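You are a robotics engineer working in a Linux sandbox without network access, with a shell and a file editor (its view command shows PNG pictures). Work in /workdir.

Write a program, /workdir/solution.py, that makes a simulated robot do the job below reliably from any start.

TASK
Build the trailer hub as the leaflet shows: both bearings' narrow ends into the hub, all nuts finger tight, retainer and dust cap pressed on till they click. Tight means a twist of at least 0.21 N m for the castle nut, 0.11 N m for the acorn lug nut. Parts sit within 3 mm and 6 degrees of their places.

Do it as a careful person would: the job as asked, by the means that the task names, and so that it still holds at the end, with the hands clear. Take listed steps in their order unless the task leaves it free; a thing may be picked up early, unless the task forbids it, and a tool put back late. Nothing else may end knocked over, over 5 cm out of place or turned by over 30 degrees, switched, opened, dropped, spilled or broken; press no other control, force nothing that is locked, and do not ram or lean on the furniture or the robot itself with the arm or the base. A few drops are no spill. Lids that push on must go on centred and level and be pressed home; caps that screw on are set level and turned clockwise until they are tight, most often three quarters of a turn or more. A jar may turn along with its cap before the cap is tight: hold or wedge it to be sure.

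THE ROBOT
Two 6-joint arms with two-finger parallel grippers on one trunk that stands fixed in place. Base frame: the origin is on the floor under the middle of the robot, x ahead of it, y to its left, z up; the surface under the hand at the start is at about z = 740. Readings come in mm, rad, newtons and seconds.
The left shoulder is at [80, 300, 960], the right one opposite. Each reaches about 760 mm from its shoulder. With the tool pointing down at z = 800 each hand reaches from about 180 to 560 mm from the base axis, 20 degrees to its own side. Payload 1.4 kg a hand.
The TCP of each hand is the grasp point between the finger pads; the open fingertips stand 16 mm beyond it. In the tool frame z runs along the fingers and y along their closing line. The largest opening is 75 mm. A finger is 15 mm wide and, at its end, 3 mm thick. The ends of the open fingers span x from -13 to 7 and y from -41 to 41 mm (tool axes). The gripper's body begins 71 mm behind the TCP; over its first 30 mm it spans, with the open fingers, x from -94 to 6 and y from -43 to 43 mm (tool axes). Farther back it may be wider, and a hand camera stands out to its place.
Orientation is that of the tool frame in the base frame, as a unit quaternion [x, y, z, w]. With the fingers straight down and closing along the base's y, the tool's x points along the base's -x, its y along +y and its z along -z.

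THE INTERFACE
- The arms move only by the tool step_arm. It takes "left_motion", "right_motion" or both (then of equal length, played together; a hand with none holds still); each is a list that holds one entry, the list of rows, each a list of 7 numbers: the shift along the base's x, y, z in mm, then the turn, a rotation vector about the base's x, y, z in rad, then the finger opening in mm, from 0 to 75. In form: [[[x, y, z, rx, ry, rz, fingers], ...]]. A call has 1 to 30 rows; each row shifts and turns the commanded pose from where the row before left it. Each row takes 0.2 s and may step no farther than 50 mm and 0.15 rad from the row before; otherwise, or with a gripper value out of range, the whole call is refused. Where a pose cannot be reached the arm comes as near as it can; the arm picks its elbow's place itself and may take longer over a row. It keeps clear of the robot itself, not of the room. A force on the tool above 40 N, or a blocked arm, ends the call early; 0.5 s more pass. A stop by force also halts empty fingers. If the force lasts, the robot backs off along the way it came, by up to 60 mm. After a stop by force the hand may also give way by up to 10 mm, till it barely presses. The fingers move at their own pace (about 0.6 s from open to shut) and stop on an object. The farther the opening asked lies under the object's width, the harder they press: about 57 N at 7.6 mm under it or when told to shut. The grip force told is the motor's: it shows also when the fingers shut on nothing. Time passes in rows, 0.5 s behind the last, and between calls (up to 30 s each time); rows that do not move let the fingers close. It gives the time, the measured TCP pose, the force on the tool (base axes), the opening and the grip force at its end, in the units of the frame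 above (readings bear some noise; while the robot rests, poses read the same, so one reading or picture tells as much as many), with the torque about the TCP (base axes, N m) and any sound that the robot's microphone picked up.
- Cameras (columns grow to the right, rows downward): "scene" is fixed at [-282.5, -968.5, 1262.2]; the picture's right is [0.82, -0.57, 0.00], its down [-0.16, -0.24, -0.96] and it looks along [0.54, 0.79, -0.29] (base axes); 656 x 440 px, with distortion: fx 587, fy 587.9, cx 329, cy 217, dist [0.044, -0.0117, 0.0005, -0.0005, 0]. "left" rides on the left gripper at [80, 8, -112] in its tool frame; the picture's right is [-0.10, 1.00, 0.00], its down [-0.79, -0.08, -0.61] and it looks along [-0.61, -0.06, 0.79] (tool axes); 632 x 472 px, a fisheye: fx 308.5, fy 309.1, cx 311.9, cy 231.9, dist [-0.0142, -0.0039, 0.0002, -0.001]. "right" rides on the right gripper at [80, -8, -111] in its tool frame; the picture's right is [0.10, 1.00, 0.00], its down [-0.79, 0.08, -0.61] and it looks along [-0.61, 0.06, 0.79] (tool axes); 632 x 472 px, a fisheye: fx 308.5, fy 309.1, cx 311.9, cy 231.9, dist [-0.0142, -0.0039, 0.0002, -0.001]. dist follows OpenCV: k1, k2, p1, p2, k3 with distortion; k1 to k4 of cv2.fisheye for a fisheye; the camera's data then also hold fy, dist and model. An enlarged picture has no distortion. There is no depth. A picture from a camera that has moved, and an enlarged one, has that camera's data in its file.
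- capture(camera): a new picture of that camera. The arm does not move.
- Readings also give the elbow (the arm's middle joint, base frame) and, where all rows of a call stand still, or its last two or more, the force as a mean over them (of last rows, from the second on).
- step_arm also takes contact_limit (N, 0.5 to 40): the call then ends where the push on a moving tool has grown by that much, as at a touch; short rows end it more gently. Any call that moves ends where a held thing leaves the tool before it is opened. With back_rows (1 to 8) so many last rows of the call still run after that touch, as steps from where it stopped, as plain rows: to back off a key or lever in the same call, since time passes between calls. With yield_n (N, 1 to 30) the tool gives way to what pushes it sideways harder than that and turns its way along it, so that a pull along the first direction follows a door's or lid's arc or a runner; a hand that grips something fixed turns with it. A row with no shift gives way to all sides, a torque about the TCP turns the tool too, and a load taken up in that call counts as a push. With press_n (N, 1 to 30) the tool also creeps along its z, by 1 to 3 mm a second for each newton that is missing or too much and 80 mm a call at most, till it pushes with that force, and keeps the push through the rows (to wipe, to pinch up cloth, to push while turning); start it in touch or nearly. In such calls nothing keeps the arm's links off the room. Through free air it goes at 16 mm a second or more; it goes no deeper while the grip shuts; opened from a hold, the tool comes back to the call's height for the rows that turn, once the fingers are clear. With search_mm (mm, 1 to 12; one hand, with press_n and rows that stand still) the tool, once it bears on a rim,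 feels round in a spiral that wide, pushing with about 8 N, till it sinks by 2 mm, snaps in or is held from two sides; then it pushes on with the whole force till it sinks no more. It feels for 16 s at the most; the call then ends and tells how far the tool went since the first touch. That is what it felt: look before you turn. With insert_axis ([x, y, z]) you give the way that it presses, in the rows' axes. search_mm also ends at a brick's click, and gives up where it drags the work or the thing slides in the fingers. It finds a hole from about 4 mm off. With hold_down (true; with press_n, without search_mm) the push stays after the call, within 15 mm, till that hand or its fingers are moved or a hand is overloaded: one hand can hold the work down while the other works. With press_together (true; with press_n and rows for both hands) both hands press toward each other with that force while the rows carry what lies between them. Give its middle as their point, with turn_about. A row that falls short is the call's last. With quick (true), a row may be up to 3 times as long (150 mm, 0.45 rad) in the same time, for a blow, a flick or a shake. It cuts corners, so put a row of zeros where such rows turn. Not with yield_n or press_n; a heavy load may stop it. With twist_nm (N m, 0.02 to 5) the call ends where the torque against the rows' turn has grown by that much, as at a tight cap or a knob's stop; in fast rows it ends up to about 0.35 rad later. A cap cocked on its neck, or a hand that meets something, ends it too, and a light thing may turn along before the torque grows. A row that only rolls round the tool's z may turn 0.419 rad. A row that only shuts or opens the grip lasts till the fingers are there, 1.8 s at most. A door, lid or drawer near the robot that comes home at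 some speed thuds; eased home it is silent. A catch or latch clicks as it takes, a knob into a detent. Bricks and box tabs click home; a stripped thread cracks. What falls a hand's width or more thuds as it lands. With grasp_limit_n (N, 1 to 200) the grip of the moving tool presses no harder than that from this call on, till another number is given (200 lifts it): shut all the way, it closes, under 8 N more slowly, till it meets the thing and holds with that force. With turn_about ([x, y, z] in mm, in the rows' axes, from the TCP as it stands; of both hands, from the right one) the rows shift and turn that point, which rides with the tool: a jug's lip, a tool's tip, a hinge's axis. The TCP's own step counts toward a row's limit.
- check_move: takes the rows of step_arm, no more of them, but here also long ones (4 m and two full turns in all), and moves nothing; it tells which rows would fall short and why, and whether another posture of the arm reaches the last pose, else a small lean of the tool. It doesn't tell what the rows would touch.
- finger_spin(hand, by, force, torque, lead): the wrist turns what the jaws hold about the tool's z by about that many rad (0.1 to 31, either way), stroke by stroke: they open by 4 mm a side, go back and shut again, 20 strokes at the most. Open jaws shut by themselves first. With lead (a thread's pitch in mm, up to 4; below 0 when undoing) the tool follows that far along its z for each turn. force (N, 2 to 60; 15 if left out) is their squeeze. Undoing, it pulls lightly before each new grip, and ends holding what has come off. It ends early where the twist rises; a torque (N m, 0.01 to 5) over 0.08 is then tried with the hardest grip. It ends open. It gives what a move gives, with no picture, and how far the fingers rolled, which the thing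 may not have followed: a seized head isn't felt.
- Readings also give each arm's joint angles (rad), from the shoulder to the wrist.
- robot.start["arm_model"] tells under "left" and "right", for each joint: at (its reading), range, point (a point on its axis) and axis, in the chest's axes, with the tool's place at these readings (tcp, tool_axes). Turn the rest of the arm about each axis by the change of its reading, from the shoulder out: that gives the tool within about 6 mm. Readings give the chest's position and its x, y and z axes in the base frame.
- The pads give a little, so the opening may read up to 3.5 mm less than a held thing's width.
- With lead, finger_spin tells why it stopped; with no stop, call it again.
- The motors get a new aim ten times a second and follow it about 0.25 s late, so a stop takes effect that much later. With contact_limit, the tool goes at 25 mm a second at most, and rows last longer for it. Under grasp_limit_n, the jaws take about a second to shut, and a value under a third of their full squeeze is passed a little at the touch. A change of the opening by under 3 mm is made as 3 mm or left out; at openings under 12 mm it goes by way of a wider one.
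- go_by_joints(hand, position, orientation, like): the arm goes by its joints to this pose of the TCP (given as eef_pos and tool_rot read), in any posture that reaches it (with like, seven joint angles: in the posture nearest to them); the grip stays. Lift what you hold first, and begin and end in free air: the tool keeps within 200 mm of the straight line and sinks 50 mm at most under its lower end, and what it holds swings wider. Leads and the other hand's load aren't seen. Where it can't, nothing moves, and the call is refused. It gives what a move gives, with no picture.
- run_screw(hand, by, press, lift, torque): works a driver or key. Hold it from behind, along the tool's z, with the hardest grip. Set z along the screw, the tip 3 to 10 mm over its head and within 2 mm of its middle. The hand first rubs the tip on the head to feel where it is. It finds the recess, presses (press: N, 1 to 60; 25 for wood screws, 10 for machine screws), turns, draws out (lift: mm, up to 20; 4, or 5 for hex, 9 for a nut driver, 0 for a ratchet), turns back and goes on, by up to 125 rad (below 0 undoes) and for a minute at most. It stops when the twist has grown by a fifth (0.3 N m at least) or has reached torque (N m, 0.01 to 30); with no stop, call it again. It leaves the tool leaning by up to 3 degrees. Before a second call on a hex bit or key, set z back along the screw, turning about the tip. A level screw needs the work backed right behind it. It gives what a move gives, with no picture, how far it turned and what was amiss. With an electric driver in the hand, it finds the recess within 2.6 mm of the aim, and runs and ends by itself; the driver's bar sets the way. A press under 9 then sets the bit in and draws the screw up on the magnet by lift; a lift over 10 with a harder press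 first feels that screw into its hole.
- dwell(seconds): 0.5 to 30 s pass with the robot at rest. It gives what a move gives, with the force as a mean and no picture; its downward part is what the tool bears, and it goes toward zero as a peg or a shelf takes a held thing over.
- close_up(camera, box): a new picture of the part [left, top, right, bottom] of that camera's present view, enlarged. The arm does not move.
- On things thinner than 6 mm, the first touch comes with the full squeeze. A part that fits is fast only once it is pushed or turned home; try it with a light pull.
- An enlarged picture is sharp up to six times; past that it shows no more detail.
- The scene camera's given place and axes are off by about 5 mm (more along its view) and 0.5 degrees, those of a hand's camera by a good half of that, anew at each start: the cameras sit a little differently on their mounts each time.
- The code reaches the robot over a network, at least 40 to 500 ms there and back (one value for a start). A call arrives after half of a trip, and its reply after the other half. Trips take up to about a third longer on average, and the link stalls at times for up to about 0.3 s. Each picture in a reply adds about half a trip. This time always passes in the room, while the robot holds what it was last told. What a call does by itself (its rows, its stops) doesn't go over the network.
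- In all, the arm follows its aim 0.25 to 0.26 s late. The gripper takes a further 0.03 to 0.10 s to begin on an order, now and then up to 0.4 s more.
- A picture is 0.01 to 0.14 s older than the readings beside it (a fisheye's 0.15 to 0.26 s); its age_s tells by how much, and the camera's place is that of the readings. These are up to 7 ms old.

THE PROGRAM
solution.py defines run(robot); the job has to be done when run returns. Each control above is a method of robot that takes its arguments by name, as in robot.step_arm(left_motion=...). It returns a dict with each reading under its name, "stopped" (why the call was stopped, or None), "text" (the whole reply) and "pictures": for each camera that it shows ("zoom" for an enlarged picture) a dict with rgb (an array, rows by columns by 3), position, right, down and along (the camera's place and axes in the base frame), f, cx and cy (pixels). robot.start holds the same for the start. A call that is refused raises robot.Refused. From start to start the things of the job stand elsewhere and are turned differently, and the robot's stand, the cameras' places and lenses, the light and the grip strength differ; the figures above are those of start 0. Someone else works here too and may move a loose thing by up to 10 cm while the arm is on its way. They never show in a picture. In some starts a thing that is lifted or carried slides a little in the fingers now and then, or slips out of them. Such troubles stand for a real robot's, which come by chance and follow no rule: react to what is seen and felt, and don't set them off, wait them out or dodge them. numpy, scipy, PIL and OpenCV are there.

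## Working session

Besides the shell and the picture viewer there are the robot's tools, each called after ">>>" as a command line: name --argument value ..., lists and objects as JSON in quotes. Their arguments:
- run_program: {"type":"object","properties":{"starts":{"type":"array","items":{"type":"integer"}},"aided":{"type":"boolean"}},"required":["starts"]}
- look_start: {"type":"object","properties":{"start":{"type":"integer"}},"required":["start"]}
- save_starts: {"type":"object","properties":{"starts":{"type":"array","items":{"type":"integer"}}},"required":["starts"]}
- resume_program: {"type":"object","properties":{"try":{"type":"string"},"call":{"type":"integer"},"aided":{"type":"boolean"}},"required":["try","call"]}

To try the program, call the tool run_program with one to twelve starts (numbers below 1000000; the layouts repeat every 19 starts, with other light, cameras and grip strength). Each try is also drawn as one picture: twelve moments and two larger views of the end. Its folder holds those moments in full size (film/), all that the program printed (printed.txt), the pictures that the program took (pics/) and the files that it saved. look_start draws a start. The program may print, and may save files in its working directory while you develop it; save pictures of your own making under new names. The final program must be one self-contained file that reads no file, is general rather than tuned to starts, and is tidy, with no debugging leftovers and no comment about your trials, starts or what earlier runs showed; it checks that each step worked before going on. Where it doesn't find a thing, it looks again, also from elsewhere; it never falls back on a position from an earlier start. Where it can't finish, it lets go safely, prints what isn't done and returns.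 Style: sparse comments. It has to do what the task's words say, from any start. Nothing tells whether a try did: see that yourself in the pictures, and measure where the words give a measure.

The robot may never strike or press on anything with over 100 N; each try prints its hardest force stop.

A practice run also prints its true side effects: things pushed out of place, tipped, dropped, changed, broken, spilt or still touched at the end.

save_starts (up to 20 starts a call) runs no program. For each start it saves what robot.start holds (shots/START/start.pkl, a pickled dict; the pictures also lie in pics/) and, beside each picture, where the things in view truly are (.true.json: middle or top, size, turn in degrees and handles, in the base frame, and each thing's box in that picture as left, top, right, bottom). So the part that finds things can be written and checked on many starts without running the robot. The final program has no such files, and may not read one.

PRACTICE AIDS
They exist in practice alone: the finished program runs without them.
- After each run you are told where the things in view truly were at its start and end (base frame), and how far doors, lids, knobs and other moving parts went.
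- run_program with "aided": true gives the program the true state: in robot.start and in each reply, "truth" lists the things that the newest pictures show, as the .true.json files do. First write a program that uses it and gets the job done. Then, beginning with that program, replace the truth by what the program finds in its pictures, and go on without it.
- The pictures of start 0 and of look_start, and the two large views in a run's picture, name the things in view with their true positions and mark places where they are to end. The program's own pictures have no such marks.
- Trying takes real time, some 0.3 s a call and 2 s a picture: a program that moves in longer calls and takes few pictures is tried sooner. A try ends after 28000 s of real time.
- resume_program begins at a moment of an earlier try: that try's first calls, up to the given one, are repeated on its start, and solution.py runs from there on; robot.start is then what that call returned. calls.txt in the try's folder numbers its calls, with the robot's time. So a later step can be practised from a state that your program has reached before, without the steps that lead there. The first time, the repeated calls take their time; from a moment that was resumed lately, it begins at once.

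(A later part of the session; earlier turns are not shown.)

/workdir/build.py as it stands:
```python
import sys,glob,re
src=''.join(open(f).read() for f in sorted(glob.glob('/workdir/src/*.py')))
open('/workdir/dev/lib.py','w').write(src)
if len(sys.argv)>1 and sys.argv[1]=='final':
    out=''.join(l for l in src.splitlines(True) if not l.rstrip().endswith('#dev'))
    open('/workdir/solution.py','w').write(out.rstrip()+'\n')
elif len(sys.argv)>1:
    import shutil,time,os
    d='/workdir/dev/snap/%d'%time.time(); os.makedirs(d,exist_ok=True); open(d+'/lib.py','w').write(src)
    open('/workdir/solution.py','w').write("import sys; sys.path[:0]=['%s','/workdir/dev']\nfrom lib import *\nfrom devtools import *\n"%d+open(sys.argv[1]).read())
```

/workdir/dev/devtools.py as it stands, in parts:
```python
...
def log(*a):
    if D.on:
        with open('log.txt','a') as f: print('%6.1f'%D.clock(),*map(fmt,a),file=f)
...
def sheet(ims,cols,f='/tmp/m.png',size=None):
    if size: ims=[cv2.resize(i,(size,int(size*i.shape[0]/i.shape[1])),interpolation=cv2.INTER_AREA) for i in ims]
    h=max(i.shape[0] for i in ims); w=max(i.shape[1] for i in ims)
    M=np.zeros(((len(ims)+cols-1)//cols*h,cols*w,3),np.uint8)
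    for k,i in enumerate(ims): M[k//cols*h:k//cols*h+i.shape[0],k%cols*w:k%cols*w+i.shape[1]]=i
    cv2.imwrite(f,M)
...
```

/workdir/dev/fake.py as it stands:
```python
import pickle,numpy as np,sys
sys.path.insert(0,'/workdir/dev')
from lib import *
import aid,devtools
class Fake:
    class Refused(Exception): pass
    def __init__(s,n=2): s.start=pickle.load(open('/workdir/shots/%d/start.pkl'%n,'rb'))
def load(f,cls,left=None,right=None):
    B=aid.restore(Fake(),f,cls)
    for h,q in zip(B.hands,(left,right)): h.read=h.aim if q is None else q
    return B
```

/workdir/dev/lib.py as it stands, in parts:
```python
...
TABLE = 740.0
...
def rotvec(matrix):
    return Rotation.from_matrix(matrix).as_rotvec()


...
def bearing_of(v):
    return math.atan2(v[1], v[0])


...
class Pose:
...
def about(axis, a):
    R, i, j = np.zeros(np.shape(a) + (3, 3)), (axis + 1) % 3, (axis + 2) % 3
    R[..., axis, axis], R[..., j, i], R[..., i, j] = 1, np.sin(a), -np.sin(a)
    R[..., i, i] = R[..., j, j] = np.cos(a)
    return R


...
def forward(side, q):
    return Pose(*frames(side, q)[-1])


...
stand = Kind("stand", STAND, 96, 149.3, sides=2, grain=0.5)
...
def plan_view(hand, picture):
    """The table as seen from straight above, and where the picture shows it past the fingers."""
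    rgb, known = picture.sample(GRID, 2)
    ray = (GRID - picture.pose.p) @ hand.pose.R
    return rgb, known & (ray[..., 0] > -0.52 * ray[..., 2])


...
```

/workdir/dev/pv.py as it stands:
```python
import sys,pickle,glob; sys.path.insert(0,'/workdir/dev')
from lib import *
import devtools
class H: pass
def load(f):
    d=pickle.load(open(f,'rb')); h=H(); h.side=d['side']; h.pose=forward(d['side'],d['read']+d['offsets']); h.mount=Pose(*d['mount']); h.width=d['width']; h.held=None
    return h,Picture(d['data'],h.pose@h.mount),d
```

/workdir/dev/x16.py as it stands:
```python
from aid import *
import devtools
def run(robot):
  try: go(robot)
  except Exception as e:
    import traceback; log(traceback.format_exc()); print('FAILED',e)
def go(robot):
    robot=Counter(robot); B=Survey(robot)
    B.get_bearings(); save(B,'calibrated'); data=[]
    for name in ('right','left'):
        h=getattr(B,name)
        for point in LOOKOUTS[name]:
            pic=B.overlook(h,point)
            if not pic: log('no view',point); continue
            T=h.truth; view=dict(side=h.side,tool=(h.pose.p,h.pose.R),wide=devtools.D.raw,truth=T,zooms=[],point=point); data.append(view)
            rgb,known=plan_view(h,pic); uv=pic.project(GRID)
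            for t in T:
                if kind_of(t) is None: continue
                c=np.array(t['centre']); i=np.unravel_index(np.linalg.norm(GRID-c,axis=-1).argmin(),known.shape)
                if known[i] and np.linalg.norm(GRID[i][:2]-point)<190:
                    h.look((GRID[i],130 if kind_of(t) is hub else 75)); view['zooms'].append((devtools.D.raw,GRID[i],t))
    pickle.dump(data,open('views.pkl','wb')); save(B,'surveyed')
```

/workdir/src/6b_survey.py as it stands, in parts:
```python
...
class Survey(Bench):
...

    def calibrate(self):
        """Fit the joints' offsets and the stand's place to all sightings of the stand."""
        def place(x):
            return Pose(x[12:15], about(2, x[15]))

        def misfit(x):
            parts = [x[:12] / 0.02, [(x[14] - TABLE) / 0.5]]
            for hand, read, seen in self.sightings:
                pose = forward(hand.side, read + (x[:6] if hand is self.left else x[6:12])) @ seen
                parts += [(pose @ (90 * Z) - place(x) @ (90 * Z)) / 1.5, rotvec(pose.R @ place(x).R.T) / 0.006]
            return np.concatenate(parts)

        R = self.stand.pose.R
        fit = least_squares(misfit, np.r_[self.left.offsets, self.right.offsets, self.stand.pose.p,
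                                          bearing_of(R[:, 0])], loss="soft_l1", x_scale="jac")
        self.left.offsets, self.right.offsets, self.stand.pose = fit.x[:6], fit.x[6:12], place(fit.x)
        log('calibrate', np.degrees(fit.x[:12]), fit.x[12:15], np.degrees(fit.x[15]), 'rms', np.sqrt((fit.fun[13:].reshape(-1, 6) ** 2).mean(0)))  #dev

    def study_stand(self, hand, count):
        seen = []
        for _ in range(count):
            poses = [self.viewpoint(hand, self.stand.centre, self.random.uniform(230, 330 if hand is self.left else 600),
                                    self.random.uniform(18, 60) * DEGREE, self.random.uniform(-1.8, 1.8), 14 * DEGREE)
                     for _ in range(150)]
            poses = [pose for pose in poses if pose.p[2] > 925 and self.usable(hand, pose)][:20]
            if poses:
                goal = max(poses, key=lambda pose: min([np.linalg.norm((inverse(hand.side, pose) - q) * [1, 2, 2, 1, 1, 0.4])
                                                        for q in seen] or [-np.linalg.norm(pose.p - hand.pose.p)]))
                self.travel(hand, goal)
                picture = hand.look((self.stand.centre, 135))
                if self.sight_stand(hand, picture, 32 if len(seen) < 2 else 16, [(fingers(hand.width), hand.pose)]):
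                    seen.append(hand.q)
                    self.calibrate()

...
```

```bash
cd /workdir; python3 - <<'E'
s=open('src/6b_survey.py').read()
a=s.index('    def calibrate'); b=s.index('    def study_stand')
s=s[:a]+'''    def calibrate(self, hand):
        """Fit an arm's joint offsets to its sightings of the stand; the left arm's also fix the stand's place."""
        def place(x):
            return Pose(x[6:9], about(2, x[9])) if hand is self.left else self.stand.pose

        def misfit(x):
            parts = [x[:6] / 0.03, [(x[8] - TABLE) / 0.5]]
            for who, read, seen in self.sightings:
                if who is hand:
                    pose, blur = forward(hand.side, read + x[:6]) @ seen, np.linalg.norm(seen.p - hand.mount.p) / 200
                    parts += [(pose @ (90 * Z) - place(x) @ (90 * Z)) / blur, rotvec(pose.R @ place(x).R.T) / blur / 0.004]
            return np.concatenate(parts)

        start = np.r_[hand.offsets, self.stand.pose.p, bearing_of(self.stand.pose.R[:, 0])]
        fit = least_squares(misfit, start, loss="soft_l1", x_scale=[0.01] * 6 + [3, 3, 3, 0.01])
        hand.offsets, self.stand.pose = fit.x[:6], place(fit.x)
        log('calibrate', hand.name, np.degrees(fit.x[:6]), self.stand.pose.p, np.degrees(fit.x[9]), 'rms', np.sqrt((fit.fun[7:].reshape(-1, 6) ** 2).mean(0)))  #dev

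'''+s[b:]
s=s.replace("self.calibrate()","self.calibrate(hand)")
open('src/6b_survey.py','w').write(s)
E
python3 build.py dev/x16.py; python3 - <<'E'
import sys; sys.path.insert(0,'/workdir/dev')
from fake import *
import os; os.chdir('/tmp'); open('log.txt','w')
B=load('/workdir/runs/045_start9/calibrated.state',Assembly)
for h in B.hands: B.calibrate(h)
print(open('log.txt').read())
E
```

```text
   0.0 calibrate left [ 0.01 -0.36 -0.12  1.18 -0.34  1.79] [546.38 146.47 739.88] -0.41 rms [0.51 1.01 0.66 0.53 0.46 0.46]
   0.0 calibrate right [-0.45  2.02 -1.79  4.69  1.63 -4.38] [546.38 146.47 739.88] -0.41 rms [2.3  1.51 3.31 1.96 2.41 0.34]
```

>>> run_program --starts '[0,1,3,5,6,7,10,11,12,15]' --aided true

```text
start 0: the program ran to its end; ended at 155 s after 84 calls; force stops 0; side effects: none; picture: runs/046_start0/film.png
truly, at the start (base frame, mm): hub grease seal middle [276.0, -129.0, 745.0], turned -108.0 degrees; tapered hub bearing middle [454.0, -177.0, 757.0], turned -34.0 degrees; alloy wheel hub middle [389.0, 363.0, 777.0], turned 4.0 degrees; tapered hub bearing middle [350.0, -230.0, 757.0], turned -90.0 degrees; spindle washer middle [435.0, -240.0, 759.0], turned -90.0 degrees; castle nut middle [515.0, 171.0, 754.0], turned -21.0 degrees; nut retainer middle [519.0, 88.0, 754.0], turned 88.0 degrees; hub dust cap middle [280.0, 187.0, 758.0], turned -99.0 degrees; acorn lug nut middle [585.0, -192.0, 750.0], turned -145.0 degrees; acorn lug nut middle [582.0, -135.0, 750.0], turned 133.0 degrees; acorn lug nut middle [406.0, -10.0, 752.0], turned 123.0 degrees; acorn lug nut middle [369.0, -117.0, 760.0], turned 5.0 degrees; acorn lug nut middle [488.0, -303.0, 750.0], turned 100.0 degrees; hub parts board middle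 [425.0, -155.0, 749.0], turned -90.0 degrees; leaflet middle [753.0, 110.0, 873.0], turned -104.0 degrees
truly, at the end (base frame, mm): hub grease seal middle [276.0, -129.0, 745.0], turned -108.0 degrees; tapered hub bearing middle [454.0, -177.0, 757.0], turned -34.0 degrees; alloy wheel hub middle [389.0, 363.0, 777.0], turned 4.0 degrees; tapered hub bearing middle [350.0, -230.0, 757.0], turned -90.0 degrees; spindle washer middle [435.0, -240.0, 759.0], turned -90.0 degrees; castle nut middle [515.0, 171.0, 754.0], turned -21.0 degrees; nut retainer middle [519.0, 88.0, 754.0], turned 88.0 degrees; hub dust cap middle [280.0, 187.0, 758.0], turned -99.0 degrees; acorn lug nut middle [585.0, -192.0, 750.0], turned -145.0 degrees; acorn lug nut middle [582.0, -135.0, 750.0], turned 133.0 degrees; acorn lug nut middle [406.0, -10.0, 752.0], turned 123.0 degrees; acorn lug nut middle [369.0, -117.0, 760.0], turned 5.0 degrees; acorn lug nut middle [488.0, -303.0, 750.0], turned 100.0 degrees; hub parts board middle [425.0, -155.0, 749.0], turned -90.0 degrees

start 1: the program ran to its end; ended at 160 s after 79 calls; force stops 0; side effects: none; picture: runs/046_start1/film.png
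truly, at the start (base frame, mm): hub grease seal middle [620.0, -264.0, 751.0], turned -6.0 degrees; tapered hub bearing middle [619.0, 162.0, 747.0], turned -76.0 degrees; alloy wheel hub middle [520.0, 395.0, 777.0], turned 10.0 degrees; tapered hub bearing middle [428.0, -222.0, 757.0], turned -80.0 degrees; spindle washer middle [514.0, -218.0, 759.0], turned -80.0 degrees; castle nut middle [396.0, 245.0, 748.0], turned -160.0 degrees; nut retainer middle [336.0, 168.0, 747.0], turned -77.0 degrees; hub dust cap middle [359.0, 431.0, 758.0], turned -142.0 degrees; acorn lug nut middle [609.0, 16.0, 750.0], turned -82.0 degrees; acorn lug nut middle [299.0, -101.0, 750.0], turned -171.0 degrees; acorn lug nut middle [428.0, 178.0, 750.0], turned 2.0 degrees; acorn lug nut middle [335.0, 65.0, 750.0], turned 42.0 degrees; acorn lug nut middle [649.0, -147.0, 750.0], turned 145.0 degrees; hub parts board middle [490.0, -136.0, 749.0], turned -80.0 degrees; leaflet middle [787.0, 252.0, 873.0], turned -89.0 degrees
truly, at the end (base frame, mm): hub grease seal middle [620.0, -264.0, 751.0], turned -6.0 degrees; tapered hub bearing middle [619.0, 162.0, 747.0], turned -76.0 degrees; alloy wheel hub middle [520.0, 395.0, 777.0], turned 10.0 degrees; tapered hub bearing middle [428.0, -222.0, 757.0], turned -80.0 degrees; spindle washer middle [514.0, -218.0, 759.0], turned -80.0 degrees; castle nut middle [396.0, 245.0, 748.0], turned -160.0 degrees; nut retainer middle [336.0, 168.0, 747.0], turned -77.0 degrees; hub dust cap middle [359.0, 431.0, 758.0], turned -142.0 degrees; acorn lug nut middle [609.0, 16.0, 750.0], turned -82.0 degrees; acorn lug nut middle [299.0, -101.0, 750.0], turned -171.0 degrees; acorn lug nut middle [428.0, 178.0, 750.0], turned 2.0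 degrees; acorn lug nut middle [335.0, 65.0, 750.0], turned 42.0 degrees; acorn lug nut middle [649.0, -147.0, 750.0], turned 145.0 degrees; hub parts board middle [490.0, -136.0, 749.0], turned -80.0 degrees

start 3: the program ran to its end; ended at 154 s after 82 calls; force stops 0; side effects: none; picture: runs/046_start3/film.png
truly, at the start (base frame, mm): hub grease seal middle [435.0, 46.0, 750.0], turned 56.0 degrees; tapered hub bearing middle [257.0, -10.0, 747.0], turned 52.0 degrees; alloy wheel hub middle [422.0, 322.0, 777.0], turned -149.0 degrees; tapered hub bearing middle [350.0, -180.0, 757.0], turned -90.0 degrees; spindle washer middle [435.0, -190.0, 759.0], turned -90.0 degrees; castle nut middle [581.0, 291.0, 748.0], turned 150.0 degrees; nut retainer middle [448.0, -31.0, 757.0], turned 55.0 degrees; hub dust cap middle [274.0, 166.0, 758.0], turned -120.0 degrees; acorn lug nut middle [381.0, -257.0, 750.0], turned -35.0 degrees; acorn lug nut middle [334.0, 67.0, 750.0], turned -28.0 degrees; acorn lug nut middle [273.0, -129.0, 750.0], turned 35.0 degrees; acorn lug nut middle [528.0, -64.0, 760.0], turned 125.0 degrees; acorn lug nut middle [589.0, -211.0, 750.0], turned 61.0 degrees; hub parts board middle [425.0, -105.0, 749.0], turned -90.0 degrees; leaflet middle [756.0, 216.0, 873.0], turned -89.0 degrees
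truly, at the end (base frame, mm): hub grease seal middle [435.0, 46.0, 750.0], turned 56.0 degrees; tapered hub bearing middle [257.0, -10.0, 747.0], turned 52.0 degrees; alloy wheel hub middle [422.0, 322.0, 777.0], turned -149.0 degrees; tapered hub bearing middle [350.0, -180.0, 757.0], turned -90.0 degrees; spindle washer middle [435.0, -190.0, 759.0], turned -90.0 degrees; castle nut middle [581.0, 291.0, 748.0], turned 150.0 degrees; nut retainer middle [448.0, -31.0, 757.0], turned 55.0 degrees; hub dust cap middle [274.0, 166.0, 758.0], turned -120.0 degrees; acorn lug nut middle [381.0, -257.0, 750.0], turned -35.0 degrees; acorn lug nut middle [334.0, 67.0, 750.0], turned -28.0 degrees; acorn lug nut middle [273.0, -129.0, 750.0], turned 35.0 degrees; acorn lug nut middle [528.0, -64.0, 760.0], turned 125.0 degrees; acorn lug nut middle [589.0, -211.0, 750.0], turned 61.0 degrees; hub parts board middle [425.0, -105.0, 749.0], turned -90.0 degrees; leaflet middle [756.0, 216.0, 873.0], turned -89.0 degrees

start 5: the program ran to its end; ended at 174 s after 86 calls; force stops 0; side effects: none; picture: runs/046_start5/film.png
truly, at the start (base frame, mm): hub grease seal middle [341.0, 168.0, 751.0], turned 106.0 degrees; tapered hub bearing middle [492.0, 128.0, 757.0], turned -120.0 degrees; alloy wheel hub middle [508.0, 450.0, 777.0], turned -47.0 degrees; tapered hub bearing middle [411.0, -26.0, 757.0], turned -83.0 degrees; spindle washer middle [497.0, -26.0, 759.0], turned -83.0 degrees; castle nut middle [357.0, 320.0, 748.0], turned 40.0 degrees; nut retainer middle [550.0, 38.0, 757.0], turned -175.0 degrees; hub dust cap middle [319.0, 423.0, 758.0], turned -110.0 degrees; acorn lug nut middle [415.0, 290.0, 750.0], turned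 -164.0 degrees; acorn lug nut middle [596.0, -118.0, 750.0], turned 65.0 degrees; acorn lug nut middle [640.0, 297.0, 750.0], turned 176.0 degrees; acorn lug nut middle [542.0, -127.0, 750.0], turned 72.0 degrees; acorn lug nut middle [289.0, 24.0, 750.0], turned 118.0 degrees; hub parts board middle [477.0, 57.0, 749.0], turned -83.0 degrees; leaflet middle [812.0, 326.0, 873.0], turned -95.0 degrees; copper head gasket middle [380.0, -695.0, 755.0], turned -90.0 degrees
truly, at the end (base frame, mm): hub grease seal middle [341.0, 168.0, 751.0], turned 106.0 degrees; tapered hub bearing middle [492.0, 128.0, 757.0], turned -120.0 degrees; alloy wheel hub middle [508.0, 450.0, 777.0], turned -47.0 degrees; tapered hub bearing middle [411.0, -26.0, 757.0], turned -83.0 degrees; spindle washer middle [497.0, -26.0, 759.0], turned -83.0 degrees; castle nut middle [357.0, 320.0, 748.0], turned 40.0 degrees; nut retainer middle [550.0, 38.0, 757.0], turned -175.0 degrees; hub dust cap middle [319.0, 423.0, 758.0], turned -110.0 degrees; acorn lug nut middle [415.0, 290.0, 750.0], turned -164.0 degrees; acorn lug nut middle [596.0, -118.0, 750.0], turned 65.0 degrees; acorn lug nut middle [640.0, 297.0, 750.0], turned 176.0 degrees; acorn lug nut middle [542.0, -127.0, 750.0], turned 72.0 degrees; acorn lug nut middle [289.0, 24.0, 750.0], turned 118.0 degrees; hub parts board middle [477.0, 57.0, 749.0], turned -83.0 degrees

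start 6: the program ran to its end; ended at 149 s after 84 calls; force stops 0; side effects: none; picture: runs/046_start6/film.png
truly, at the start (base frame, mm): hub grease seal middle [565.0, -181.0, 750.0], turned -1.0 degrees; tapered hub bearing middle [425.0, -31.0, 757.0], turned 97.0 degrees; alloy wheel hub middle [516.0, 407.0, 777.0], turned -84.0 degrees; tapered hub bearing middle [368.0, -85.0, 757.0], turned -104.0 degrees; spindle washer middle [448.0, -116.0, 759.0], turned -104.0 degrees; castle nut middle [309.0, 294.0, 748.0], turned 5.0 degrees; nut retainer middle [563.0, 272.0, 747.0], turned -95.0 degrees; hub dust cap middle [295.0, 384.0, 758.0], turned -32.0 degrees; acorn lug nut middle [380.0, 323.0, 755.0], turned -99.0 degrees; acorn lug nut middle [276.0, -135.0, 750.0], turned 104.0 degrees; acorn lug nut middle [574.0, -44.0, 759.0], turned -126.0 degrees; acorn lug nut middle [579.0, 209.0, 750.0], turned 30.0 degrees; acorn lug nut middle [572.0, 103.0, 750.0], turned -111.0 degrees; hub parts board middle [459.0, -31.0, 749.0], turned -104.0 degrees; leaflet middle [766.0, 227.0, 873.0], turned -95.0 degrees
truly, at the end (base frame, mm): hub grease seal middle [565.0, -181.0, 750.0], turned -1.0 degrees; tapered hub bearing middle [425.0, -31.0, 757.0], turned 97.0 degrees; alloy wheel hub middle [516.0, 407.0, 777.0], turned -84.0 degrees; tapered hub bearing middle [368.0, -85.0, 757.0], turned -104.0 degrees; spindle washer middle [448.0, -116.0, 759.0], turned -104.0 degrees; castle nut middle [309.0, 294.0, 748.0], turned 5.0 degrees; nut retainer middle [563.0, 272.0, 747.0], turned -95.0 degrees; hub dust cap middle [295.0, 384.0, 758.0], turned -32.0 degrees; acorn lug nut middle [380.0, 323.0, 755.0], turned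 -99.0 degrees; acorn lug nut middle [276.0, -135.0, 750.0], turned 104.0 degrees; acorn lug nut middle [574.0, -44.0, 759.0], turned -126.0 degrees; acorn lug nut middle [579.0, 209.0, 750.0], turned 30.0 degrees; acorn lug nut middle [572.0, 103.0, 750.0], turned -111.0 degrees; hub parts board middle [459.0, -31.0, 749.0], turned -104.0 degrees

start 7: the program ran to its end; ended at 148 s after 82 calls; force stops 0; side effects: none; picture: runs/046_start7/film.png
truly, at the start (base frame, mm): hub grease seal middle [328.0, -123.0, 745.0], turned 7.0 degrees; tapered hub bearing middle [449.0, 101.0, 747.0], turned -31.0 degrees; alloy wheel hub middle [543.0, 440.0, 777.0], turned 35.0 degrees; tapered hub bearing middle [400.0, -130.0, 757.0], turned -90.0 degrees; spindle washer middle [485.0, -140.0, 759.0], turned -90.0 degrees; castle nut middle [317.0, 200.0, 748.0], turned -179.0 degrees; nut retainer middle [427.0, 219.0, 753.0], turned -138.0 degrees; hub dust cap middle [365.0, 492.0, 758.0], turned 164.0 degrees; acorn lug nut middle [601.0, 236.0, 750.0], turned -97.0 degrees; acorn lug nut middle [445.0, -44.0, 760.0], turned 170.0 degrees; acorn lug nut middle [515.0, 86.0, 750.0], turned 90.0 degrees; acorn lug nut middle [388.0, 154.0, 750.0], turned -117.0 degrees; acorn lug nut middle [481.0, -246.0, 750.0], turned 158.0 degrees; hub parts board middle [475.0, -55.0, 749.0], turned -90.0 degrees; leaflet middle [791.0, 115.0, 873.0], turned -100.0 degrees
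truly, at the end (base frame, mm): hub grease seal middle [328.0, -123.0, 745.0], turned 7.0 degrees; tapered hub bearing middle [449.0, 101.0, 747.0], turned -31.0 degrees; alloy wheel hub middle [543.0, 440.0, 777.0], turned 35.0 degrees; tapered hub bearing middle [400.0, -130.0, 757.0], turned -90.0 degrees; spindle washer middle [485.0, -140.0, 759.0], turned -90.0 degrees; castle nut middle [317.0, 200.0, 748.0], turned -179.0 degrees; nut retainer middle [427.0, 219.0, 753.0], turned -138.0 degrees; hub dust cap middle [365.0, 492.0, 758.0], turned 164.0 degrees; acorn lug nut middle [601.0, 236.0, 750.0], turned -97.0 degrees; acorn lug nut middle [445.0, -44.0, 760.0], turned 170.0 degrees; acorn lug nut middle [515.0, 86.0, 750.0], turned 90.0 degrees; acorn lug nut middle [388.0, 154.0, 750.0], turned -117.0 degrees; acorn lug nut middle [481.0, -246.0, 750.0], turned 158.0 degrees; hub parts board middle [475.0, -55.0, 749.0], turned -90.0 degrees

start 10: the program ran to its end; ended at 178 s after 84 calls; force stops 0; side effects: none; picture: runs/046_start10/film.png
truly, at the start (base frame, mm): hub grease seal middle [312.0, 413.0, 745.0], turned 89.0 degrees; tapered hub bearing middle [356.0, 343.0, 747.0], turned 110.0 degrees; alloy wheel hub middle [498.0, 435.0, 777.0], turned 6.0 degrees; tapered hub bearing middle [350.0, -80.0, 757.0], turned -90.0 degrees; spindle washer middle [435.0, -90.0, 759.0], turned -90.0 degrees; castle nut middle [299.0, 211.0, 748.0], turned 3.0 degrees; nut retainer middle [296.0, 81.0, 754.0], turned -103.0 degrees; hub dust cap middle [315.0, 576.0, 758.0], turned -67.0 degrees; acorn lug nut middle [275.0, 9.0, 750.0], turned -120.0 degrees; acorn lug nut middle [346.0, 178.0, 750.0], turned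 -141.0 degrees; acorn lug nut middle [539.0, -130.0, 759.0], turned -94.0 degrees; acorn lug nut middle [249.0, -60.0, 750.0], turned 107.0 degrees; acorn lug nut middle [574.0, 66.0, 750.0], turned 29.0 degrees; hub parts board middle [425.0, -5.0, 749.0], turned -90.0 degrees; leaflet middle [736.0, 155.0, 873.0], turned -97.0 degrees
truly, at the end (base frame, mm): hub grease seal middle [312.0, 413.0, 745.0], turned 89.0 degrees; tapered hub bearing middle [356.0, 343.0, 747.0], turned 110.0 degrees; alloy wheel hub middle [498.0, 435.0, 777.0], turned 6.0 degrees; tapered hub bearing middle [350.0, -80.0, 757.0], turned -90.0 degrees; spindle washer middle [435.0, -90.0, 759.0], turned -90.0 degrees; castle nut middle [299.0, 211.0, 748.0], turned 3.0 degrees; nut retainer middle [296.0, 81.0, 754.0], turned -103.0 degrees; hub dust cap middle [315.0, 576.0, 758.0], turned -67.0 degrees; acorn lug nut middle [275.0, 9.0, 750.0], turned -120.0 degrees; acorn lug nut middle [346.0, 178.0, 750.0], turned -141.0 degrees; acorn lug nut middle [539.0, -130.0, 759.0], turned -94.0 degrees; acorn lug nut middle [249.0, -60.0, 750.0], turned 107.0 degrees; acorn lug nut middle [574.0, 66.0, 750.0], turned 29.0 degrees; hub parts board middle [425.0, -5.0, 749.0], turned -90.0 degrees; leaflet middle [736.0, 155.0, 873.0], turned -97.0 degrees

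start 11: the program ran to its end; ended at 166 s after 80 calls; force stops 0; side effects: none; picture: runs/046_start11/film.png
truly, at the start (base frame, mm): hub grease seal middle [613.0, -236.0, 745.0], turned 36.0 degrees; tapered hub bearing middle [300.0, -258.0, 752.0], turned -161.0 degrees; alloy wheel hub middle [465.0, 352.0, 777.0], turned 40.0 degrees; tapered hub bearing middle [355.0, -185.0, 757.0], turned -90.0 degrees; spindle washer middle [439.0, -195.0, 759.0], turned -90.0 degrees; castle nut middle [340.0, 193.0, 748.0], turned -133.0 degrees; nut retainer middle [489.0, -54.0, 757.0], turned 0.0 degrees; hub dust cap middle [264.0, 411.0, 758.0], turned 23.0 degrees; acorn lug nut middle [284.0, 92.0, 750.0], turned -112.0 degrees; acorn lug nut middle [359.0, -96.0, 760.0], turned 63.0 degrees; acorn lug nut middle [586.0, 182.0, 750.0], turned -10.0 degrees; acorn lug nut middle [292.0, -5.0, 753.0], turned -124.0 degrees; acorn lug nut middle [376.0, 66.0, 750.0], turned 39.0 degrees; hub parts board middle [430.0, -110.0, 749.0], turned -90.0 degrees; leaflet middle [719.0, 46.0, 873.0], turned -88.0 degrees
truly, at the end (base frame, mm): hub grease seal middle [613.0, -236.0, 745.0], turned 36.0 degrees; tapered hub bearing middle [300.0, -258.0, 752.0], turned -161.0 degrees; alloy wheel hub middle [465.0, 352.0, 777.0], turned 40.0 degrees; tapered hub bearing middle [355.0, -185.0, 757.0], turned -90.0 degrees; spindle washer middle [439.0, -195.0, 759.0], turned -90.0 degrees; castle nut middle [340.0, 193.0, 748.0], turned -133.0 degrees; nut retainer middle [489.0, -54.0, 757.0], turned 0.0 degrees; hub dust cap middle [264.0, 411.0, 758.0], turned 23.0 degrees; acorn lug nut middle [284.0, 92.0, 750.0], turned -112.0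 degrees; acorn lug nut middle [359.0, -96.0, 760.0], turned 63.0 degrees; acorn lug nut middle [586.0, 182.0, 750.0], turned -10.0 degrees; acorn lug nut middle [292.0, -5.0, 753.0], turned -124.0 degrees; acorn lug nut middle [376.0, 66.0, 750.0], turned 39.0 degrees; hub parts board middle [430.0, -110.0, 749.0], turned -90.0 degrees

start 12: the program ran to its end; ended at 143 s after 80 calls; force stops 0; side effects: none; picture: runs/046_start12/film.png
truly, at the start (base frame, mm): hub grease seal middle [327.0, -33.0, 745.0], turned 176.0 degrees; tapered hub bearing middle [437.0, 161.0, 756.0], turned 7.0 degrees; alloy wheel hub middle [521.0, 452.0, 777.0], turned -180.0 degrees; tapered hub bearing middle [441.0, -176.0, 757.0], turned -82.0 degrees; spindle washer middle [527.0, -175.0, 759.0], turned -82.0 degrees; castle nut middle [510.0, 340.0, 748.0], turned -118.0 degrees; nut retainer middle [345.0, 163.0, 747.0], turned -42.0 degrees; hub dust cap middle [340.0, 251.0, 758.0], turned 121.0 degrees; acorn lug nut middle [595.0, -62.0, 760.0], turned -146.0 degrees; acorn lug nut middle [444.0, -112.0, 760.0], turned 173.0 degrees; acorn lug nut middle [552.0, 56.0, 756.0], turned 8.0 degrees; acorn lug nut middle [503.0, 138.0, 760.0], turned -119.0 degrees; acorn lug nut middle [558.0, 202.0, 759.0], turned -65.0 degrees; hub parts board middle [506.0, -92.0, 749.0], turned -82.0 degrees; leaflet middle [782.0, 93.0, 873.0], turned -96.0 degrees
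truly, at the end (base frame, mm): hub grease seal middle [327.0, -33.0, 745.0], turned 176.0 degrees; tapered hub bearing middle [437.0, 161.0, 756.0], turned 7.0 degrees; alloy wheel hub middle [521.0, 452.0, 777.0], turned -180.0 degrees; tapered hub bearing middle [441.0, -176.0, 757.0], turned -82.0 degrees; spindle washer middle [527.0, -175.0, 759.0], turned -82.0 degrees; castle nut middle [510.0, 340.0, 748.0], turned -118.0 degrees; nut retainer middle [345.0, 163.0, 747.0], turned -42.0 degrees; hub dust cap middle [340.0, 251.0, 758.0], turned 121.0 degrees; acorn lug nut middle [595.0, -62.0, 760.0], turned -146.0 degrees; acorn lug nut middle [444.0, -112.0, 760.0], turned 173.0 degrees; acorn lug nut middle [552.0, 56.0, 756.0], turned 8.0 degrees; acorn lug nut middle [503.0, 138.0, 760.0], turned -119.0 degrees; acorn lug nut middle [558.0, 202.0, 759.0], turned -65.0 degrees; hub parts board middle [506.0, -92.0, 749.0], turned -82.0 degrees

start 15: the program ran to its end; ended at 151 s after 82 calls; force stops 0; side effects: none; picture: runs/046_start15/film.png
truly, at the start (base frame, mm): hub grease seal middle [581.0, 124.0, 745.0], turned 61.0 degrees; tapered hub bearing middle [312.0, -44.0, 757.0], turned -123.0 degrees; alloy wheel hub middle [485.0, 357.0, 777.0], turned 80.0 degrees; tapered hub bearing middle [350.0, -230.0, 757.0], turned -90.0 degrees; spindle washer middle [435.0, -240.0, 759.0], turned -90.0 degrees; castle nut middle [512.0, 18.0, 753.0], turned 31.0 degrees; nut retainer middle [336.0, -164.0, 757.0], turned 32.0 degrees; hub dust cap middle [309.0, 224.0, 758.0], turned -109.0 degrees; acorn lug nut middle [380.0, 3.0, 750.0], turned 107.0 degrees; acorn lug nut middle [332.0, 88.0, 750.0], turned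 -55.0 degrees; acorn lug nut middle [584.0, -24.0, 750.0], turned -167.0 degrees; acorn lug nut middle [467.0, -322.0, 750.0], turned -138.0 degrees; acorn lug nut middle [278.0, -225.0, 750.0], turned 120.0 degrees; hub parts board middle [425.0, -155.0, 749.0], turned -90.0 degrees; leaflet middle [767.0, 77.0, 873.0], turned -80.0 degrees
truly, at the end (base frame, mm): hub grease seal middle [581.0, 124.0, 745.0], turned 61.0 degrees; tapered hub bearing middle [312.0, -44.0, 757.0], turned -123.0 degrees; alloy wheel hub middle [485.0, 357.0, 777.0], turned 80.0 degrees; tapered hub bearing middle [350.0, -230.0, 757.0], turned -90.0 degrees; spindle washer middle [435.0, -240.0, 759.0], turned -90.0 degrees; castle nut middle [512.0, 18.0, 753.0], turned 31.0 degrees; nut retainer middle [336.0, -164.0, 757.0], turned 32.0 degrees; hub dust cap middle [309.0, 224.0, 758.0], turned -109.0 degrees; acorn lug nut middle [380.0, 3.0, 750.0], turned 107.0 degrees; acorn lug nut middle [332.0, 88.0, 750.0], turned -55.0 degrees; acorn lug nut middle [584.0, -24.0, 750.0], turned -167.0 degrees; acorn lug nut middle [467.0, -322.0, 750.0], turned -138.0 degrees; acorn lug nut middle [278.0, -225.0, 750.0], turned 120.0 degrees
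```

```bash
cd /workdir; for r in runs/046*; do echo $r; grep "camera\|no view\|Trace" $r/log.txt | cut -c1-100 | tr '\n' '|'; echo; grep "calibrate left" $r/log.txt | tail -1 | cut -c1-190;  grep "calibrate right" $r/log.txt | tail -1 | cut -c1-190; done
```

```text
runs/046_start0
  17.9 camera right [ 4.08 -0.27 -6.52] 0.58|  39.7 camera left [-0.23  0.64 -0.39] 0.63|
  82.3 calibrate left [ 0.01 -0.54 -0.39  0.07 -0.05 -1.02] [451.86 101.02 739.88] -0.27 rms [1.03 0.29 0.51 0.82 0.46 0.67]
 116.0 calibrate right [-1.52  0.38 -0.41  1.4  -2.42  1.28] [451.86 101.02 739.88] -0.27 rms [0.89 0.54 0.82 0.92 0.36 0.32]
runs/046_start1
  19.6 camera right [-5.89  3.66  4.29] 0.53|  42.7 camera left [-3.24  1.27  0.17] 0.60|
  86.1 calibrate left [-0.02 -0.72  0.22  3.94  1.18  1.15] [485.59 153.24 739.92] -0.19 rms [0.54 0.89 0.49 0.44 0.44 0.59]
 117.4 calibrate right [ 2.29 -1.88  0.98  0.17  1.8   0.54] [485.59 153.24 739.92] -0.19 rms [1.55 1.39 2.13 0.52 1.15 0.59]
runs/046_start10
  19.9 camera right [-0.09 -0.81 -2.01] 0.60|  43.6 camera left [-2.54 -0.15 -0.55] 0.66|
  95.8 calibrate left [-0.01 -0.42 -0.68  1.61  0.11  2.3 ] [447.56 249.31 739.91] -0.21 rms [0.54 0.68 0.42 0.55 0.49 0.5 ]
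 130.3 calibrate right [-0.36  0.88 -0.79  3.76  1.57  0.06] [447.56 249.31 739.91] -0.21 rms [0.85 0.43 0.54 1.42 0.83 0.27]
runs/046_start11
  19.2 camera right [-4.11  0.06 -1.71] 0.55|  42.2 camera left [-0.16 -0.8   1.81] 0.60|
  85.2 calibrate left [ 0.02 -0.37 -0.66  0.73  0.38 -1.17] [450.63 151.7  739.9 ] 0.33 rms [0.76 0.87 0.36 0.73 0.64 0.44]
 121.4 calibrate right [-1.86  1.48 -0.67  4.75 -0.51  1.35] [450.63 151.7  739.9 ] 0.33 rms [1.97 0.84 1.06 1.13 2.35 0.52]
runs/046_start12
  17.9 camera right [-0.54  1.42 -3.78] 0.55|  39.6 camera left [ 2.97 -2.77 -5.37] 0.57|
  76.9 calibrate left [ 0.01 -0.78 -0.03  1.45 -1.05 -1.69] [493.91 197.18 739.87] -1.33 rms [0.81 1.07 0.65 0.44 0.58 0.5 ]
 105.3 calibrate right [ 1.28 -0.62  0.04  0.19  2.2   0.32] [493.91 197.18 739.87] -1.33 rms [1.46 1.37 2.09 0.69 1.27 0.69]
runs/046_start15
  17.4 camera right [-2.89 -0.57  1.77] 0.59|  38.7 camera left [ 0.07 -2.21  2.58] 0.63|
  75.7 calibrate left [-0.   -0.14 -1.03 -1.87 -0.11  2.28] [462.3   97.73 739.94] 0.26 rms [1.06 0.34 0.61 0.78 0.31 0.5 ]
 112.8 calibrate right [-2.9   1.65 -2.21  2.94 -3.51 -5.5 ] [462.3   97.73 739.94] 0.26 rms [1.59 0.94 1.42 0.9  1.62 0.6 ]
runs/046_start3
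  18.9 camera right [ 2.32 -0.5   1.82] 0.58|  41.4 camera left [-2.75 -1.94 -0.44] 0.61|
  79.8 calibrate left [ 0.02 -0.52  0.04  4.88  0.1   0.53] [430.81 149.93 739.89] 0.48 rms [0.8  0.96 0.63 0.85 0.54 0.66]
 110.5 calibrate right [ 1.46 -2.31  1.49 -0.82 -1.84  1.11] [430.81 149.93 739.89] 0.48 rms [3.11 2.55 2.46 0.59 2.53 0.69]
runs/046_start5
  20.5 camera right [-3.1   1.78 -0.55] 0.60|  44.4 camera left [ 2.06 -0.43 -1.97] 0.61|
  89.8 calibrate left [-0.   -0.39 -0.53  0.9   1.74  1.47] [498.97 305.37 739.9 ] 0.33 rms [0.58 0.8  0.58 0.46 0.5  0.49]
 122.4 calibrate right [ 0.71  0.83 -1.58  0.25  0.44 -2.48] [498.97 305.37 739.9 ] 0.33 rms [0.37 0.39 0.63 0.95 0.32 0.27]
runs/046_start6
  18.1 camera right [ 1.2  -0.12 -3.16] 0.53|  40.0 camera left [ 1.47 -1.44 -4.64] 0.61|
  78.9 calibrate left [ 0.01 -0.16 -0.54  1.41 -1.39  1.51] [446.57 244.62 739.91] -1.01 rms [0.78 0.8  0.71 0.99 0.58 0.57]
 108.6 calibrate right [-0.56 -0.87  0.31  1.73 -1.46  1.19] [446.57 244.62 739.91] -1.01 rms [1.2  0.86 1.5  0.27 0.67 0.25]
runs/046_start7
  17.8 camera right [-1.47  1.27 -0.72] 0.56|  39.3 camera left [-2.76 -2.21 -4.12] 0.60|
  76.9 calibrate left [ 0.   -0.16 -1.49 -4.25  0.41  1.07] [526.08 200.98 739.92] -0.44 rms [0.77 0.48 0.57 0.79 0.41 0.49]
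 108.9 calibrate right [-1.98  2.04 -1.99  0.27 -0.89 -5.77] [526.08 200.98 739.92] -0.44 rms [1.49 2.14 1.83 1.57 2.78 0.41]
```

```bash
cd /workdir; python3 - <<'E'
import sys; sys.path.insert(0,'/workdir/dev')
from pv import *
ims=[]
for n in (12,1):
  r='/workdir/runs/046_start%d'%n
  for v in pickle.load(open(r+'/views.pkl','rb')):
    h,p,d=load(r+'/raw/%03d.pkl'%v['wide']); rgb,known=plan_view(h,p)
    ims+= [(rgb*np.where(known,1,.45)[...,None]).astype(np.uint8)[::-1,::-1,::-1].copy()]
  ims.append(ims[-1]*0)
devtools.sheet(ims,4,size=490)
E
```

```text
(no output)
```

View /tmp/m.png

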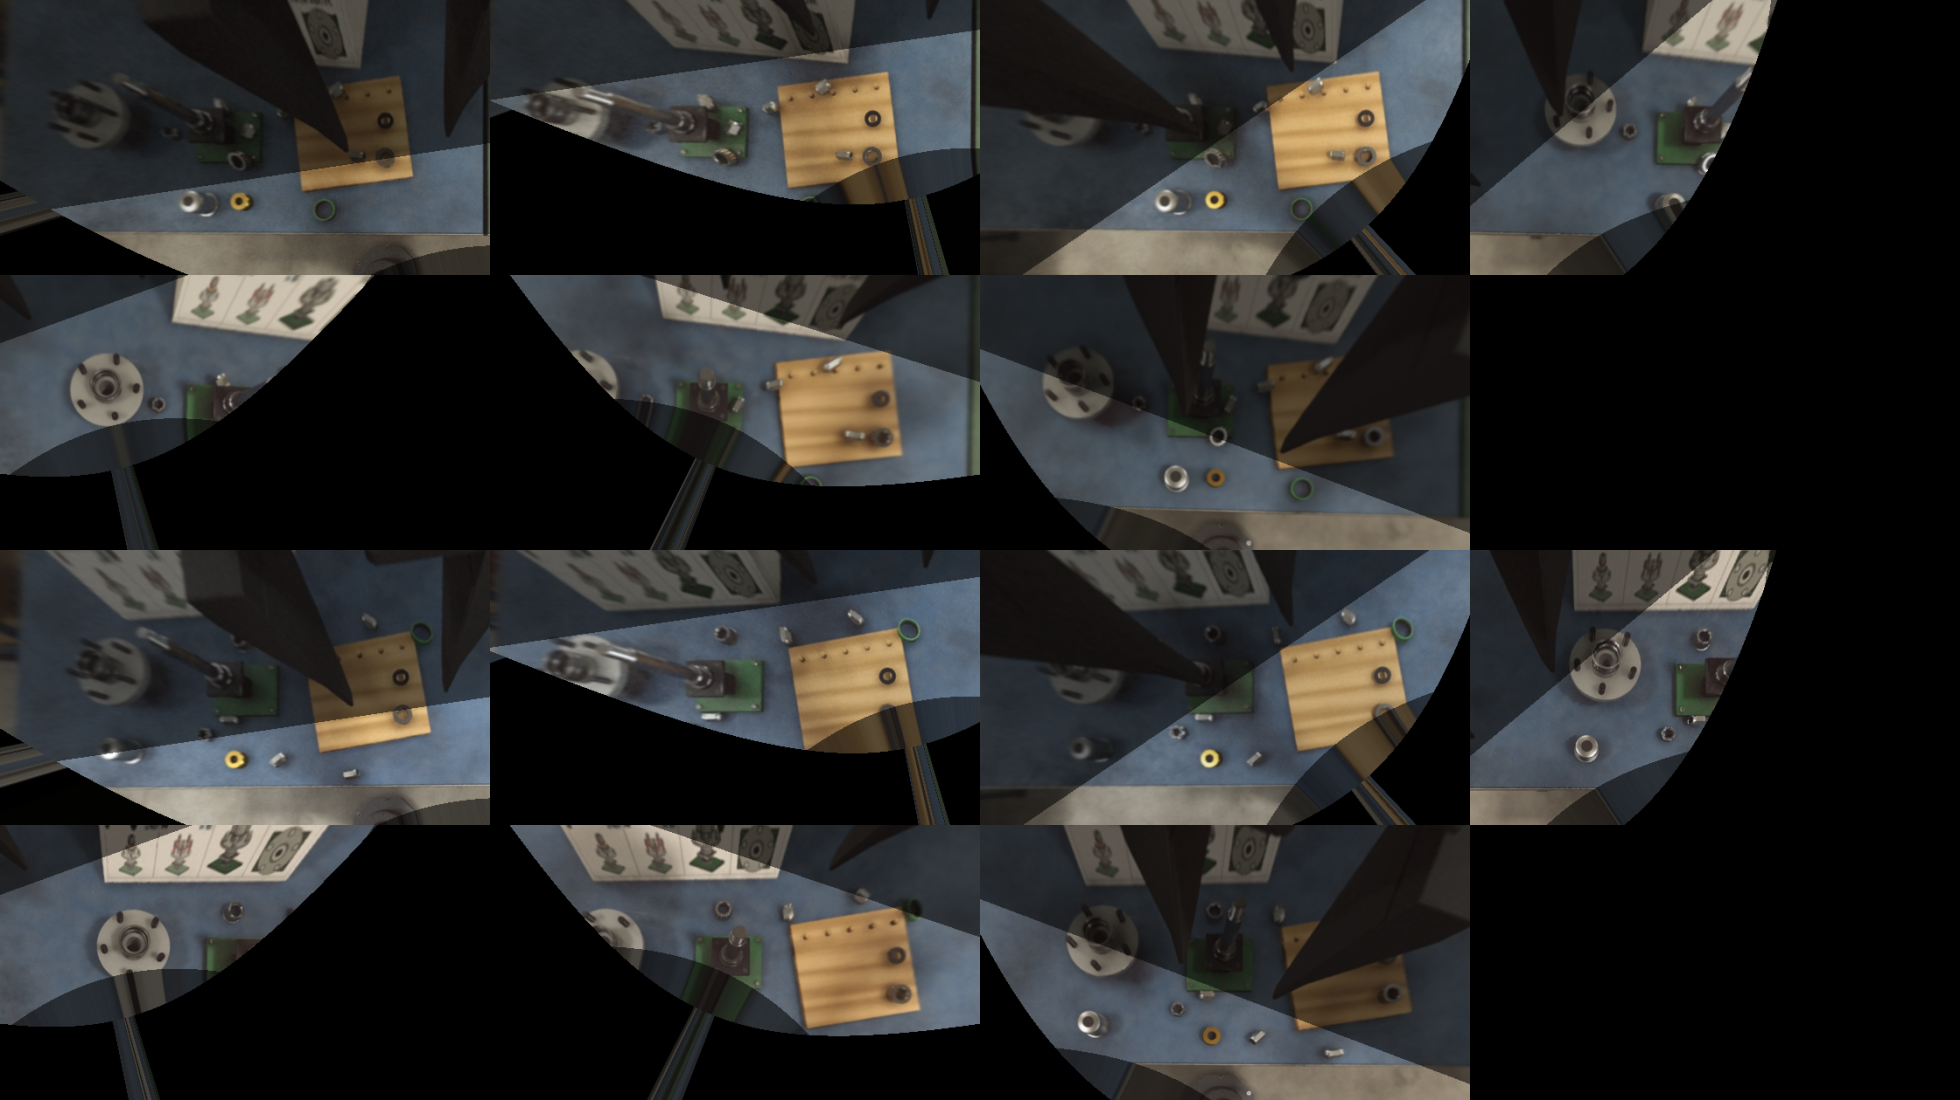

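```bash
cd /workdir; python3 - <<'E'
import sys; sys.path.insert(0,'/workdir/dev')
from pv import *
ims=[]
for n in (12,):
  r='/workdir/runs/046_start%d'%n
  for v in pickle.load(open(r+'/views.pkl','rb')):
    for k,pt,t in v['zooms']:
      h,p,d=load(r+'/raw/%03d.pkl'%k); im=(255*(p.rgb[:,:,::-1]/255.)**.8).astype(np.uint8).copy()
      cv2.putText(im,'%d %s t%d %dx%d'%(k,t['name'][-8:],t['tilt'],*im.shape[:2]),(5,25),0,0.9,(0,255,255),2); ims.append(im)
print(len(ims))
devtools.sheet(ims,7,size=280)
E
```

```text
16
```

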